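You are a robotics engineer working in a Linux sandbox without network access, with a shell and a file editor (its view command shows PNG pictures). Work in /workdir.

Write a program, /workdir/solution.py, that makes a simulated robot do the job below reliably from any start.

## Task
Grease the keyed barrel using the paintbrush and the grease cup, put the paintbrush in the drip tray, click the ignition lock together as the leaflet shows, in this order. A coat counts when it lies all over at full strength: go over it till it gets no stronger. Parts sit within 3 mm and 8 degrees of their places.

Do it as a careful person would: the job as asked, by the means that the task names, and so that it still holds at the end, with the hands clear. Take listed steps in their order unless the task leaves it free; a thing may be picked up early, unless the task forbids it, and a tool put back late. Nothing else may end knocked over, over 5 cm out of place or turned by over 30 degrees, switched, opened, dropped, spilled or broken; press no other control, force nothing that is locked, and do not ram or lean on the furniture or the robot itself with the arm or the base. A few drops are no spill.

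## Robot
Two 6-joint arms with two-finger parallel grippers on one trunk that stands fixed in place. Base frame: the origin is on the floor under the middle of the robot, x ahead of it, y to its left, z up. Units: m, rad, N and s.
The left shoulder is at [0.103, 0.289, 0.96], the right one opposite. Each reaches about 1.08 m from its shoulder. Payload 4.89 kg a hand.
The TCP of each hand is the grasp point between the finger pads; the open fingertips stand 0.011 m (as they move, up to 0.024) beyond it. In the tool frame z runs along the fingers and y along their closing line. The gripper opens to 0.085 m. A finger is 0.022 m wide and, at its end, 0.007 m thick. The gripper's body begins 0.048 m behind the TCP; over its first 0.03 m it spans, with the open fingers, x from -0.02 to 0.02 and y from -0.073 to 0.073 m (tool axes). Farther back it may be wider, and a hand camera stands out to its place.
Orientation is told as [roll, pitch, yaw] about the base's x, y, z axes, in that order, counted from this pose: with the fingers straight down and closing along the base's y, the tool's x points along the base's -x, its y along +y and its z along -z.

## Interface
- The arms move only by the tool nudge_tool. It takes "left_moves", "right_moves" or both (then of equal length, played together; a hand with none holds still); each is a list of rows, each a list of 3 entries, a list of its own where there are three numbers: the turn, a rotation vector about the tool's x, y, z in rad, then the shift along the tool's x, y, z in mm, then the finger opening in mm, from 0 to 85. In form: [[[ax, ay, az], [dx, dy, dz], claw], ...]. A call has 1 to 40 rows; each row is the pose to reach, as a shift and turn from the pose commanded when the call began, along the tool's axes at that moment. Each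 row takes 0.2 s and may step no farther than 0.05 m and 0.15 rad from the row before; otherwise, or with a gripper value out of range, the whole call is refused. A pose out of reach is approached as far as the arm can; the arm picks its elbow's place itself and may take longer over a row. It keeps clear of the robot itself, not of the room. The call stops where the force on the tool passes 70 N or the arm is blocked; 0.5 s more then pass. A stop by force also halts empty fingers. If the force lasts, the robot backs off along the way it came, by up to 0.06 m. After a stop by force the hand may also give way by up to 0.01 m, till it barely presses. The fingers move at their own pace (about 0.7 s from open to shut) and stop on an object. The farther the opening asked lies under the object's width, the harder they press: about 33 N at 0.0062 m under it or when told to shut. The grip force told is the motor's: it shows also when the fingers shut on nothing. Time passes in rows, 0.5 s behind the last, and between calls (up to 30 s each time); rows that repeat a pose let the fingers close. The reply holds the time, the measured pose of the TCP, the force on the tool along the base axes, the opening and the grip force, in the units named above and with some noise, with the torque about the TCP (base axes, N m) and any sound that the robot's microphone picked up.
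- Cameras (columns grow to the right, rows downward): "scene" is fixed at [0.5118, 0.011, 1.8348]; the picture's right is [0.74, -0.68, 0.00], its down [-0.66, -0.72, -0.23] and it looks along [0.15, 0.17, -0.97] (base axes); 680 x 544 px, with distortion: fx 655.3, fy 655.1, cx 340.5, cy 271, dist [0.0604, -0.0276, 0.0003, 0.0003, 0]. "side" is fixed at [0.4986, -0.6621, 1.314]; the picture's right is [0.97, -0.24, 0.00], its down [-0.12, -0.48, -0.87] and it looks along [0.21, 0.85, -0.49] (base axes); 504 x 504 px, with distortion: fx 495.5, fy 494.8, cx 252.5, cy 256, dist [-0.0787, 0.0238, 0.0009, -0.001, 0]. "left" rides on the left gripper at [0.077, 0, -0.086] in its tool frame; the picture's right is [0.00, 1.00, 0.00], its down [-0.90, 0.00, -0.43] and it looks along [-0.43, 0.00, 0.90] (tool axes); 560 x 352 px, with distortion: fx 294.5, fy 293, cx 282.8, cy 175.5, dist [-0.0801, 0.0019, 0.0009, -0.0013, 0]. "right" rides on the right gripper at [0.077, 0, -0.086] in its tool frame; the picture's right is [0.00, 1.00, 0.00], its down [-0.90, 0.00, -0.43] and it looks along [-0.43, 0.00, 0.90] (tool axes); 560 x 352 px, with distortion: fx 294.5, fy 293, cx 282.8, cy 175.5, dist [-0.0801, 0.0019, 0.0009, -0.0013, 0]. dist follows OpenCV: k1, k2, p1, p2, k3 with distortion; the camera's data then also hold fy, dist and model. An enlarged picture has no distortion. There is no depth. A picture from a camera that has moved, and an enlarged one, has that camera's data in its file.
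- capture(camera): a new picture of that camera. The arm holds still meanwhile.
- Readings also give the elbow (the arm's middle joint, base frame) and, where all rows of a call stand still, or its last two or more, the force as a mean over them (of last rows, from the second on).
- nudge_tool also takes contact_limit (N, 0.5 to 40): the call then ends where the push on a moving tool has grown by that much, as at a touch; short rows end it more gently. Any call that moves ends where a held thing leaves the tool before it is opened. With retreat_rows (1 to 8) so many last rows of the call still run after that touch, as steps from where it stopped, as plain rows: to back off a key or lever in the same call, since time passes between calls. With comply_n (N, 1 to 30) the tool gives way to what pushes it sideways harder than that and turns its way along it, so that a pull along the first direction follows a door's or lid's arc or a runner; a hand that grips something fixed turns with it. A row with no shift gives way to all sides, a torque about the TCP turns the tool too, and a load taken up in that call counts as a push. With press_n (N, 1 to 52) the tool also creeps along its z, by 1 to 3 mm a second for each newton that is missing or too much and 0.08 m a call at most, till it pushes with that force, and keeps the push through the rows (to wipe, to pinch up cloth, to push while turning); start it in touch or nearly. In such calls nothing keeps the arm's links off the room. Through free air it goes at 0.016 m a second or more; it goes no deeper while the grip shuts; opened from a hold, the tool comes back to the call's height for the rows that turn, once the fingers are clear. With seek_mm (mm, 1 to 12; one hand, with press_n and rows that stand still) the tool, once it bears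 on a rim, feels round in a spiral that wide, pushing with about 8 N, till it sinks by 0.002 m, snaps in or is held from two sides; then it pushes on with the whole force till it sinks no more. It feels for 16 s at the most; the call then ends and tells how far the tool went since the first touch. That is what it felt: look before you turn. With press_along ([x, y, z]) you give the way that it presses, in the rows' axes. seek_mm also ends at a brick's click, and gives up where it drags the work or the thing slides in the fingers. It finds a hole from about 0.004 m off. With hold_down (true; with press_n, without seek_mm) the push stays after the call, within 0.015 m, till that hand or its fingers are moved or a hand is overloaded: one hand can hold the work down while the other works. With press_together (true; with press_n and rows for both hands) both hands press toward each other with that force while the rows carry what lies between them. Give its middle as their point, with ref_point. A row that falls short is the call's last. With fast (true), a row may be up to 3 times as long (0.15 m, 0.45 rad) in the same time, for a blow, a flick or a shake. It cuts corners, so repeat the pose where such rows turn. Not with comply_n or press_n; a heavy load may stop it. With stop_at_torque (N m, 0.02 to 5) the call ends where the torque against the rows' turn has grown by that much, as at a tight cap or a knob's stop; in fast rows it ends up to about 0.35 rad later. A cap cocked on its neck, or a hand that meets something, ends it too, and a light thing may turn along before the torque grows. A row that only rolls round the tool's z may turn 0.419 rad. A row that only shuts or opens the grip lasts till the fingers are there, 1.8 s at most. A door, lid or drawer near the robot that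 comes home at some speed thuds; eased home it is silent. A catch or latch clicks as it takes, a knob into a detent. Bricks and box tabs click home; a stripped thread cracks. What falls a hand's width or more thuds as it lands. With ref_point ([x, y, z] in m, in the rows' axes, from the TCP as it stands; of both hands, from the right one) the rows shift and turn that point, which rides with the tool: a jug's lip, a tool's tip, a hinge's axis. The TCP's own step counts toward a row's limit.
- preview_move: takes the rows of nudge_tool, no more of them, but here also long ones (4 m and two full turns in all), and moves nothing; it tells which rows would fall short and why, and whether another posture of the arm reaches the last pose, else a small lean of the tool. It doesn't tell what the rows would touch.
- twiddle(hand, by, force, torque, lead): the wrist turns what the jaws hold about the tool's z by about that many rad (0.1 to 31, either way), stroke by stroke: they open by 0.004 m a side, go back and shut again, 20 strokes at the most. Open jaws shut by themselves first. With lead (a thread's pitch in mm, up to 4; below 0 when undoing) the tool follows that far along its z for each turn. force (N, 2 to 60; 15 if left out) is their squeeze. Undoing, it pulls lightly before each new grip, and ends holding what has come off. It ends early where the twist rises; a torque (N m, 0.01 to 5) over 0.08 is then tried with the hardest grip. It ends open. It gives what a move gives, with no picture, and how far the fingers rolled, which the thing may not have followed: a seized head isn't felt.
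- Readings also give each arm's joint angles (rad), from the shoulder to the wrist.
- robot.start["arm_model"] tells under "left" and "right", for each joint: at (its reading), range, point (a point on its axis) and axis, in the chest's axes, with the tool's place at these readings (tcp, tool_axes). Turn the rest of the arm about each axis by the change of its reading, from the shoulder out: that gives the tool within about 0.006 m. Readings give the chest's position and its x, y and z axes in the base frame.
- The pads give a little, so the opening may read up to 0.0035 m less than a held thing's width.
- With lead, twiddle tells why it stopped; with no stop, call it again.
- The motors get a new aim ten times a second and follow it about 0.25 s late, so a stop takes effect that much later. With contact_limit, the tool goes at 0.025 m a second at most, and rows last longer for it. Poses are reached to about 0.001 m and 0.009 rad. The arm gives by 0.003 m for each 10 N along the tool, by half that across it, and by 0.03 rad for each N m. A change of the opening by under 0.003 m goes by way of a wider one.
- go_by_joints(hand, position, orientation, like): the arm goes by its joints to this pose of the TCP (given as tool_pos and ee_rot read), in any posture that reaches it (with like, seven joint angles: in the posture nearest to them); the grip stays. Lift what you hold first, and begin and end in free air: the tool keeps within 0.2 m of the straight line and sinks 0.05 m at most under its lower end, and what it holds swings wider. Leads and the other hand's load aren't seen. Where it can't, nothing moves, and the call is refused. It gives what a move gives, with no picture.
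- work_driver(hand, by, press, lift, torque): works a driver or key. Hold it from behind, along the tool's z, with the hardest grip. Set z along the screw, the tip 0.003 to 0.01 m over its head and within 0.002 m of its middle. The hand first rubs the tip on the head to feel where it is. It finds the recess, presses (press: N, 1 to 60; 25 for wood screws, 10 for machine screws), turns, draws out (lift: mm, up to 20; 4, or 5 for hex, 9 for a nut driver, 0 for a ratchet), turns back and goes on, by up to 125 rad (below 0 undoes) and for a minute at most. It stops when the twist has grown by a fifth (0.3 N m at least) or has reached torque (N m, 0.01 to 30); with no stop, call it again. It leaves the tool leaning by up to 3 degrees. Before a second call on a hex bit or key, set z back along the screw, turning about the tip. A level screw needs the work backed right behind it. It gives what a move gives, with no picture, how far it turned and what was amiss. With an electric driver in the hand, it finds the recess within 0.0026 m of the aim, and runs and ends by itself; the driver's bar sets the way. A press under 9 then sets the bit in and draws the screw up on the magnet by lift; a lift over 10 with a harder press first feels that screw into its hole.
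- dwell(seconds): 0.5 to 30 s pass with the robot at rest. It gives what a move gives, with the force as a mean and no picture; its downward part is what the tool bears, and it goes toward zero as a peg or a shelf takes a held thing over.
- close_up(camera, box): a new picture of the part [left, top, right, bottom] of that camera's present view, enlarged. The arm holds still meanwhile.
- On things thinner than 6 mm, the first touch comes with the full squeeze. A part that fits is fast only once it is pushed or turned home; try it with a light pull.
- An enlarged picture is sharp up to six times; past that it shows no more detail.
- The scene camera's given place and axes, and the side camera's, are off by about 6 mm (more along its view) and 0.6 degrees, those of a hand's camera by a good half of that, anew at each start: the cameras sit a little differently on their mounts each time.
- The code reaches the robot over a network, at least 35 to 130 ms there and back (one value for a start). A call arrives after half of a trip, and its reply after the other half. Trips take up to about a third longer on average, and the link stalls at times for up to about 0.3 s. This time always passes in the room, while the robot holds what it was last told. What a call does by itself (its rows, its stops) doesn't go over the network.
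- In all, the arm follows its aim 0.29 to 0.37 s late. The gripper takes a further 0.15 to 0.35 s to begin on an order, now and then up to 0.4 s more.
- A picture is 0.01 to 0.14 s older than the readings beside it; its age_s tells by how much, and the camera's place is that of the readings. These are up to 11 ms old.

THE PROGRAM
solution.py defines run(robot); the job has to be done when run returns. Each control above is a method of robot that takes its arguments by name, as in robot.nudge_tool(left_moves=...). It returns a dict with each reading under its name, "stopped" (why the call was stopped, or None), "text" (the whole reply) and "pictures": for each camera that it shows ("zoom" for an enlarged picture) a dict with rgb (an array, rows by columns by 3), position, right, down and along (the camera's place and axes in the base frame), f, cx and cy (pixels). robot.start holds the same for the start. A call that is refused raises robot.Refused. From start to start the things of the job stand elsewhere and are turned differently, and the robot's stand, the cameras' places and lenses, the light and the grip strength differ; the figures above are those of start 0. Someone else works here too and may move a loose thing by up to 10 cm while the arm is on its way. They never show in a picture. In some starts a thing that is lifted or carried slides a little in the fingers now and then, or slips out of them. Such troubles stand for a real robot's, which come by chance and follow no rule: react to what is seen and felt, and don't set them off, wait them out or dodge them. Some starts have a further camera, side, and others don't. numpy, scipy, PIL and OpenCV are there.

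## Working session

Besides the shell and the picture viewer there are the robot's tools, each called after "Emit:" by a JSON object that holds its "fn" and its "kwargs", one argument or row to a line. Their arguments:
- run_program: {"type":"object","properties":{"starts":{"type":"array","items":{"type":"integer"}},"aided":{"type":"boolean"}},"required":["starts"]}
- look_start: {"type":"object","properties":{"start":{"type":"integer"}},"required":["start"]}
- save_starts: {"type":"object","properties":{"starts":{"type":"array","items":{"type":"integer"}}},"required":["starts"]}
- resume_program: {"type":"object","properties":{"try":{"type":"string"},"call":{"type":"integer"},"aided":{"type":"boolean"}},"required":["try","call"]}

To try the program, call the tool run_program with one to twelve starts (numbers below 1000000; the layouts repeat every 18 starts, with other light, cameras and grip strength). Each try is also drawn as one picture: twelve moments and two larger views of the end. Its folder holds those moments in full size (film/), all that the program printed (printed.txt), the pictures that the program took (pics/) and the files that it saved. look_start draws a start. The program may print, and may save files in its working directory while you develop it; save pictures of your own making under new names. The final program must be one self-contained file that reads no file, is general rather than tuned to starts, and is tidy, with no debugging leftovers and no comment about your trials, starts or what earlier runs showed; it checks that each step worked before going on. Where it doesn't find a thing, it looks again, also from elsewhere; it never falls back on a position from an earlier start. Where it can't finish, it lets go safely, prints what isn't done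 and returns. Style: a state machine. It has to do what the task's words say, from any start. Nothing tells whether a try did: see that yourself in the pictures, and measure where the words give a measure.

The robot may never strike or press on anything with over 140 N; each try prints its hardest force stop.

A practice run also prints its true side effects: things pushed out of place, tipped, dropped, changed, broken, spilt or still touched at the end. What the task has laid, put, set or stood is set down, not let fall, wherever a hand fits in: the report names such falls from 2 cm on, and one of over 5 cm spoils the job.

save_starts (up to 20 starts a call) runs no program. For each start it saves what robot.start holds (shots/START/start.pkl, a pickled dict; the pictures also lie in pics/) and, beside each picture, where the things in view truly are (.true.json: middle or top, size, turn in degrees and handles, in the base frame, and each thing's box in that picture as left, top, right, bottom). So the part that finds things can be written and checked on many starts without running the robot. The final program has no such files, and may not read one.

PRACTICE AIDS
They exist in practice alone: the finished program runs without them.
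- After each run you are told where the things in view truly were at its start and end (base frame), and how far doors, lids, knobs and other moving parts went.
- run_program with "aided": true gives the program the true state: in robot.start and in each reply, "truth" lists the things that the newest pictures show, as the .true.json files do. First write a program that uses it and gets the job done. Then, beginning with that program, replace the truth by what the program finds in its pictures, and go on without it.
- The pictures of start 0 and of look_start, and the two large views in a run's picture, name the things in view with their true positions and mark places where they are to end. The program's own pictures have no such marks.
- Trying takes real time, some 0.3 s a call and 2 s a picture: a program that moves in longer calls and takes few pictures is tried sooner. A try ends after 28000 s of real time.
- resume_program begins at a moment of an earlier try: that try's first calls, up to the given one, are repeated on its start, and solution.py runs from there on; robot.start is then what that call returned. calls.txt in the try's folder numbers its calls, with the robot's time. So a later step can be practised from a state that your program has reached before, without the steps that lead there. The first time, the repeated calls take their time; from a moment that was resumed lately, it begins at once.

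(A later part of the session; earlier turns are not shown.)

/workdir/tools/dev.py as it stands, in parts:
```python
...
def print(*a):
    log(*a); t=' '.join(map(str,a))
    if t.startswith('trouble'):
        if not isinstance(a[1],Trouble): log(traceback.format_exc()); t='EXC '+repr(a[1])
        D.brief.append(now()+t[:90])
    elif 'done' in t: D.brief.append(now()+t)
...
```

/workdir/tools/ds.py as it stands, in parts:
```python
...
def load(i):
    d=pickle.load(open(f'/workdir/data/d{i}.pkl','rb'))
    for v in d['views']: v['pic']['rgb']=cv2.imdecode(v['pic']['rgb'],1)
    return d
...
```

```bash
cd /workdir; grep -v "force on the tool changed\|lined up\|feel .* free\|let go" runs/026_start13/log.txt | cut -c1-175 | awk '$1>790' | head -130; grep -n "#254" runs/026_start13/log.txt | head -2; sed -n 1,3p runs/026_start13/calls.txt; grep -n "^ *32[3-7]\b" runs/026_start13/calls.txt | cut -c1-400
```

```text
 797.3 #334     feel right touched [-124.9   53.5   35.5] t90 y0 F[ 0.  -0.1  0.8] left [ -0.1  -0.4 -17.6]
 801.0 #337    801 s  SURVEY
 824.5 #348    inspect paintbrush [-128.2   54.5   13.6] t79 y4 s0.78 raw0.78 guess[-117.4  -75.    30.3] | err[ 0.7 -0.7 -1.4] Tt112 Ty93.0
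 836.2 #352    inspect keyed barrel [-146.7  -44.9   14. ] t86 y-108 s0.36 raw0.36 guess[-110.5  -53.    18. ] | err[-5.3  0.6 -1. ] Tt76 Ty84.0
 860.4 #356    inspect keyed barrel [113.6  90.7  -7.4] t25 y88 s0.05 raw0.29 guess[108.6  95.5  41.3] | err[215.3 138.3   2.5] Tt76 Ty84.0
 875.3 #360    inspect keyed barrel [ 106.5 -188.2   -4.2] t25 y-96 s0.19 raw0.32 guess[  95.1 -179.5   38.6] | err[ 211.7 -125.6    5.7] Tt76 Ty84.0
 905.2 #367    inspect keyed barrel [ 37.5 -27.3   1.5] t25 y-104 s0.23 raw0.31 guess[ 48.8 -16.6  39. ] | err[144.5  36.6  11.3] Tt76 Ty84.0
 928.8 #373    inspect keyed barrel [ 30.  143.5  31.4] t91 y-106 s0.00 raw0.17 guess[ 15.6 167.3  37.1] | err[114.  201.2  13.8] Tt76 Ty84.0
 946.2 #377    inspect keyed barrel [101.9 275.6   6. ] t27 y7 s0.00 raw0.28 guess[ 92.8 262.8  14.9] | err[205.2 337.8  15.3] Tt76 Ty84.0
 970.7 #383    inspect keyed barrel [   6.7 -110.4    5.8] t79 y-107 s0.00 raw0.17 guess[  52.4 -123.6    9.7] | err[148.5 -57.1  -5.2] Tt76 Ty84.0
 986.8 #387    inspect keyed barrel [  96.6 -134.    -1.3] t25 y95 s0.22 raw0.23 guess[  64.4 -141.2    8.7] | err[198.2 -85.8   8.7] Tt76 Ty84.0
1011.8 #393    inspect keyed barrel [154.4  69.3  13.7] t24 y85 s0.16 raw0.16 guess[129.3  56.3  31.6] | err[261.2 112.1  23.8] Tt76 Ty84.0
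1011.8 #393  trouble: the keyed barrel is not to be found
1011.8 #393   1012 s  RECOVER
1019.4 #394     eased [-110.7  338.7  262.5] F[ 0.   0.6 -0.1]
1020.8 #395     eased [ 96.5  48.1 132.7] F[-0.7  0.  -0.7]
1020.8 #395   1021 s  SURVEY
1043.0 #407    inspect keyed barrel [-84.8 -55.8   9.8] t77 y-14 s0.54 raw0.54 guess[-110.5  -53.    18. ] | err[-0.3 -0.3 -0.1] Tt76 Ty84.0
1043.0 #407    scores [0.59, 0.62, 0.05, 0.43, 0.66, 0.56, 0.52, 0.68, 0.59, 0.62, 0.57, 0.43, 0.65, 0.56, 0.52, 0.68]
1043.0 #407   1043 s  TAKE_BARREL
1043.0 #407    grip keyed barrel left c3.4 w6.4 a15 z52 lean62 goal [-125.7  144.4   -0.1] t0 y0
1064.7 #410    refine keyed barrel [-85.7 -55.4   9.8] t77 y-15 s0.48 d[-0.9  0.4 -0.1][-0.  -0.1 -0.3] | err[-1.2  0.3 -0.2] Tt76 Ty84.0
1072.0 #415    gripped w=6.5 f=31
1083.9 #421    weigh keyed barrel [-125.4  145.1    7. ] t1 y0 s0.57 tool d[-1.   0.2  0.8][-0.3 -0.4 -0. ] | err[ 0.3 -0.2 -0.4] Tt0 Ty90.0
1088.4 #423     feel left touched [-125.7  144.9   -0.1] t0 y0 F[-0.6 -0.4 -0.6] left [  0.   -0.2 -10. ]
1107.3 #431    inspect keyed barrel [-126.2  144.5    1.3] t0 y1 s0.66 raw0.66 guess[-125.7  144.8   29.3] | err[-0.3 -0.5  1. ] Tt0 Ty90.0
1107.3 #431    grip keyed barrel left c0.1 w6.4 a0 z40 lean0 goal [-125.7  144.4   -0.1] t0 y0
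1113.9 #433    refine keyed barrel [-126.4  144.6    1.4] t0 y1 s0.66 d[-0.1  0.1  0. ][-0.1  0.1  0.4] | err[-0.4 -0.4  1. ] Tt0 Ty90.0
1122.6 #439    gripped w=6.5 f=32
1126.6 #441   1127 s  TAKE_BRUSH
1126.6 #441    grip paintbrush right c4.5 w8.0 a60 z84 lean19 goal [131.5  85.   22.6] t90 y-0
1133.4 #443    refine paintbrush [-123.7   51.5   13.6] t79 y4 s0.40 d[ 4.4 -3.  -0. ][-0.   0.   0.7] | err[  4.7 -44.6   3.6] Tt165 Ty100.0
1140.1 #447    gripped w=7.4 f=31
1141.5 #448   1142 s  GREASE
1147.9 #451    refine grease cup [ -24.2 -170.9    0.3] t0 y11 s0.53 d[-0.9 -0.9  0.1][-0.1 -0.1  0. ] | err[-0.2 -0.8  0.5] Tt0 Ty-54.0
1150.6 #452      MOVED grease cup [ 792. -237.  766.] [ 809. -259.  766.] -54.0 -55.0 0
1152.6 #453      MOVED grease cup [ 809. -259.  766.] [ 815. -264.  766.] -55.0 -58.0 0
1155.6 #454     feel right touched [ -24.4 -170.4   36.9] t18 y37 F[-0.1 -0.4  0.4] left [  0.1  -0.1 -10.6]
1166.0 #458  trouble: the right arm did not arrive: it fell short
1166.0 #458   1166 s  RECOVER
1171.4 #462     eased [-114.8  -45.9   81.8] t1 y15 F[-3.8  7.7 -0.7]
1176.9 #466     eased [-95.1 -76.8 100.8] t90 y38 F[ 0.8 -5.2 -0.3]
1191.8 #473     feel right touched [-126.3   53.1   28.1] t90 y0 F[-0.2  0.1 -0.1] left [  0.9  -0.  -13.3]
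1202.8 #481    weigh keyed barrel [-125.7  144.1    7.1] t0 y-0 s0.57 tool d[0.2 0.1 0.5][-0.3 -0.2 -0. ] | err[ 0.1 -0.3 -0.3] Tt1 Ty90.0
1208.9 #485     feel left touched [-126.6  143.9    0.3] t0 y0 F[-0.9 -0.6  0.9] left [  0.7   0.4 -10.4]
1222.1 #492    inspect keyed barrel [-126.5  143.6    1.7] t0 y-179 s0.66 raw0.66 guess[-126.5  143.9   29.7] | err[ 0.5 -0.3  1.3] Tt0 Ty90.0
1222.1 #492   1222 s  SURVEY
1248.2 #504    inspect grease cup [   1.5 -199.3   -0.1] t0 y22 s0.79 raw0.79 guess[   1.6 -198.5   25.9] | err[ 0.5 -0.4  0.1] Tt0 Ty-59.0
1263.0 #508    inspect paintbrush [-123.1   82.6   -1.2] t73 y-1 s0.70 raw0.80 guess[-123.1  -46.6   28.5] | err[ 0.5 -1.6 -1.9] Tt163 Ty88.0
1263.0 #508    scores [0.03, 0.62, 0.22, 0.42, 0.65, 0.44, 0.54, 0.66, 0.31]
1263.0 #508   1263 s  TAKE_BARREL
1263.0 #508    grip paintbrush right c1.1 w7.6 a90 z120 lean17 goal [-125.2   53.    25. ] t90 y0
1272.7 #510    refine paintbrush [-122.8   83.5   -1.2] t73 y-2 s0.83 d[0.2 1.  0. ][-0.1  0.  -0.2] | err[ 0.4 -0.6 -1.6] Tt163 Ty88.0
1280.1 #515    gripped w=7.5 f=32
1291.2 #520     feel right touched [-125.    52.8   24.7] t90 y0 F[-1.  -0.7  0.7] left [-0.4  0.2 -9.8]
1295.4 #523    grip keyed barrel left c0.1 w6.4 a0 z40 lean0 goal [-125.7  144.4   -0.1] t0 y-180
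1301.6 #525    refine keyed barrel [-126.3  143.8    1.7] t0 y-178 s0.63 d[0.2 0.2 0. ][-0.1  0.1  0.7] | err[ 0.7 -0.1  1.4] Tt0 Ty90.0
1309.4 #530    gripped w=6.1 f=30
1313.2 #532   1313 s  TAKE_BRUSH
1313.2 #532    grip paintbrush right c4.8 w8.0 a60 z84 lean30 goal [131.5  85.   22.6] t90 y-0
1316.5 #534    refine paintbrush [-124.8   49.9   24.8] t90 y0 s0.64 d[ 0.4 -3.1  0. ][-0.1 -0.  -0.1] | err[ 0.5 -2.7  0.4] Tt170 Ty90.0
1325.2 #540    gripped w=7.8 f=32
1326.8 #541   1327 s  GREASE
1333.6 #544    refine grease cup [   2.  -199.5   -0.1] t0 y22 s0.50 d[ 0.4 -0.3 -0.1][ 0.2  0.1 -0. ] | err[ 1.  -0.7  0.1] Tt0 Ty-59.0
1340.7 #547     feel right touched [   2.3 -199.1   40.3] t18 y23 F[-0.1 -0.3  0.1] left [ -0.3  -0.1 -14.4]
1351.2 #550      ~ ['stopped in row 22 (left hand): the held thing left the tool; the commanded pose is now the measured one']
1351.2 #550  trouble: the keyed barrel slipped out of the left hand
1351.2 #550   1351 s  RECOVER
1352.6 #551     eased [-112.9    4.9  144.5] F[ 0.   0.8 -0.7]
1353.9 #552     eased [ -69.8 -108.   100.4] t90 y37 F[0.4 0.9 0. ]
1371.4 #557     feel right touched [-125.7   53.    24.8] t90 y0 F[-0.2  1.1  0.4] left [ 0.4  0.1 -9.6]
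1375.2 #560   1375 s  SURVEY
1400.1 #571    inspect keyed barrel [-116.6   67.6   -0.5] t0 y75 s0.62 raw0.62 guess[-117.    64.9   29.4] | err[ 0.1  0.4 -0.8] Tt0 Ty-15.0
1400.1 #571    scores [0.55, 0.63, 0.54, 0.43, 0.65, 0.45, 0.53, 0.67]
1400.1 #571   1400 s  TAKE_BARREL
1400.1 #571    grip keyed barrel left c0.1 w6.4 a0 z40 lean0 goal [-125.7  144.4   -0.1] t0 y-180
1414.7 #574    refine keyed barrel [-116.8   66.6   -0.4] t0 y76 s0.62 d[-0.2 -1.   0. ][0.1 0.2 0.8] | err[ 0.  -0.7 -0.8] Tt0 Ty-15.0
1421.7 #578    gripped w=6.1 f=31
1425.7 #580      ~ ['stopped in row 9 (left hand): the held thing left the tool; the commanded pose is now the measured one']
1425.7 #580  trouble: the keyed barrel slipped out of the left hand
1425.7 #580   1426 s  RECOVER
1427.1 #581     eased [-129.2  250.   142.2] F[-0.4  0.2 -1.1]
1428.5 #582     eased [-414.8 -490.7  279.2] F[ 0.1 -0.5  0.9]
1428.5 #582   1428 s  SURVEY
1454.6 #593    inspect keyed barrel [-118.5   93.2    1.2] t0 y76 s0.65 raw0.65 guess[-113.9   86.6   29.2] | err[0.6 0.  0.9] Tt0 Ty-14.0
1454.6 #593    scores [0.55, 0.63, 0.54, 0.43, 0.65, 0.46, 0.52, 0.67]
1454.6 #593   1455 s  TAKE_BARREL
1454.6 #593    grip keyed barrel left c0.1 w6.4 a0 z40 lean0 goal [-125.7  144.4   -0.1] t0 y-180
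1464.6 #595    refine keyed barrel [-118.8   93.     1.2] t0 y76 s0.66 d[-0.3 -0.2 -0. ][0.1 0.1 0.8] | err[ 0.3 -0.2  0.9] Tt0 Ty-14.0
1471.2 #599    gripped w=6.5 f=31
1475.3 #601   1475 s  TAKE_BRUSH
1475.3 #601    grip paintbrush right c4.8 w8.0 a60 z84 lean30 goal [131.5  85.   22.6] t90 y-0
1482.2 #603    refine paintbrush [-125.    52.5   24.8] t90 y0 s0.67 d[ 0.2 -0.5  0. ][-0.1 -0.   0. ] | err[ 0.6 -3.1 -0.6] Tt164 Ty90.0
1488.7 #607    gripped w=7.1 f=32
1490.0 #608   1490 s  GREASE
1496.8 #611    refine grease cup [   1.8 -198.7   -0.1] t0 y22 s0.51 d[-0.1  0.8  0.1][-0.2  0.1  0. ] | err[0.9 0.2 0.2] Tt0 Ty-59.0
1504.0 #614     feel right touched [   1.8 -198.2   40.8] t18 y23 F[ 1.1 -0.8  0.7] left [  0.1  -0.9 -14.9]
1514.2 #619    weigh paintbrush [-101.6  -74.4   93.5] t87 y38 s0.46 tool d[1.2 4.5 6. ][-0.1  3.  -1.8] | err[ 0.  -1.1  0.8] Tt158 Ty127.0
1520.9 #623     press 1 {'rows': 10, 'hold_down': True} [-106.1  -60.3  100.5] t90 y37 F[ 0.9 -2.3  0.1]
1544.4 #629    weigh paintbrush [-96.9 -71.7  98.4] t91 y36 s0.29 tool d[ 0.2 -0.9  1.8][ 0.1 -1.1  1.2] | err[-1.3 -2.4 -3.6] Tt140 Ty125.0
1550.0 #632     press 1 {'rows': 10, 'hold_down': True} [-105.9  -60.8  100.2] t90 y37 F[ 0.6 -0.8 -0.9]
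1557.5 #633      ~ ['stopped in row 35 (left hand): the held thing left the tool; the commanded pose is now the measured one']
1557.5 #633  trouble: the keyed barrel slipped out of the left hand
1557.5 #633   1558 s  RECOVER
1558.8 #634     eased [-109.5  -55.4  144.8] F[ 0.4 -0.6  0.2]
1560.2 #635     eased [-107.4  -58.   100.1] t90 y37 F[-0.4  0.6  0.1]
1577.0 #640     feel right touched [-124.5   53.8   25.8] t90 y0 F[0.1 0.2 0.1] left [ -0.7  -0.8 -11.1]
1580.9 #643   1581 s  SURVEY
1600.1 #654    inspect keyed barrel [-113.9  -51.7   13.4] t82 y44 s0.56 raw0.56 guess[-140.2  -52.4   18. ] | err[ 0.1 -0.2 -0. ] Tt81 Ty88.0
1600.1 #654    scores [0.55, 0.63, 0.53, 0.43, 0.65, 0.45, 0.53, 0.6]
1600.1 #654   1600 s  TAKE_BARREL
1600.1 #654    grip keyed barrel left c1.4 w6.4 a25 z38 lean57 goal [-125.7  144.4   -0.1] t0 y0
1621.3 #657    refine keyed barrel [-113.8  -52.    13.4] t82 y44 s0.54 d[ 0.  -0.3  0. ][-0.  0. -0.] | err[ 0.1 -0.5 -0. ] Tt81 Ty88.0
1628.9 #662  trouble: the left hand did not get hold of the keyed barrel
1628.9 #662   1629 s  GIVE_UP
1630.3 #663     eased [-167.4  -41.2   72.8] F[0.1 0.3 0.8]
1631.7 #664     eased [-416.5 -492.   280.8] F[ 0.6  0.3 -0.5]
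1637.1 #665  not done: greasing the barrel; the brush in the drip tray; fitting the switch base; fitting the contact rotor; fitting the detent ring; fitting the ignition housi
93: 637.8 #254      ~ ['left hand out of reach, approached as far as the arm can: row 10 (row 10: joint 6 at its end (1 is at the shou']
94: 637.8 #254  trouble: the left arm did not arrive: it fell short
1 2.6 s nudge_tool
2 5.4 s nudge_tool
3 5.5 s close_up
323:323 766.9 s nudge_tool
324:324 769.7 s nudge_tool
325:325 778.5 s nudge_tool
326:326 779.3 s nudge_tool
327:327 780.7 s nudge_tool
```

View /workdir/runs/026_start13/v0145_wei_rrel.jpg

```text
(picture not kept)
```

```bash
cd /workdir; awk '$1>1600' runs/026_start13/log.txt | cut -c1-200 | head -12; python3 - <<'EOF'
import pickle,numpy as np
R=pickle.load(open('data/r26/rec13.pkl','rb'))
last=None
for r in R:
    t=r['truth']['paintbrush']; k=(tuple(t['centre']),t['yaw'])
    if 330<r['n']<450 and k!=last: print(r['n'],r['tag'],k)
    last=k
EOF
python3 -c "
import cv2,numpy as np
a=[cv2.imread('runs/026_start13/'+f) for f in ('v0352_ins_rrel.jpg','v0407_ins_rrel.jpg')]
cv2.imwrite('tmp/m.png',np.vstack(a))"
```

```text
1600.1 #654    inspect keyed barrel [-113.9  -51.7   13.4] t82 y44 s0.56 raw0.56 guess[-140.2  -52.4   18. ] | err[ 0.1 -0.2 -0. ] Tt81 Ty88.0
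1600.1 #654    scores [0.55, 0.63, 0.53, 0.43, 0.65, 0.45, 0.53, 0.6]
1600.1 #654   1600 s  TAKE_BARREL
1600.1 #654    grip keyed barrel left c1.4 w6.4 a25 z38 lean57 goal [-125.7  144.4   -0.1] t0 y0
1621.3 #657    refine keyed barrel [-113.8  -52.    13.4] t82 y44 s0.54 d[ 0.  -0.3  0. ][-0.  0. -0.] | err[ 0.1 -0.5 -0. ] Tt81 Ty88.0
1628.9 #662     let go left
1628.9 #662  trouble: the left hand did not get hold of the keyed barrel
1628.9 #662   1629 s  GIVE_UP
1630.3 #663     eased [-167.4  -41.2   72.8] F[0.1 0.3 0.8]
1631.7 #664     eased [-416.5 -492.   280.8] F[ 0.6  0.3 -0.5]
1637.1 #665  not done: greasing the barrel; the brush in the drip tray; fitting the switch base; fitting the contact rotor; fitting the detent ring; fitting the ignition housing; fitting the face cap;
344 over ((0.695, -0.14, 0.779), 93.0)
421 wei_rrel ((0.697, -0.099, 0.774), 100.0)
```

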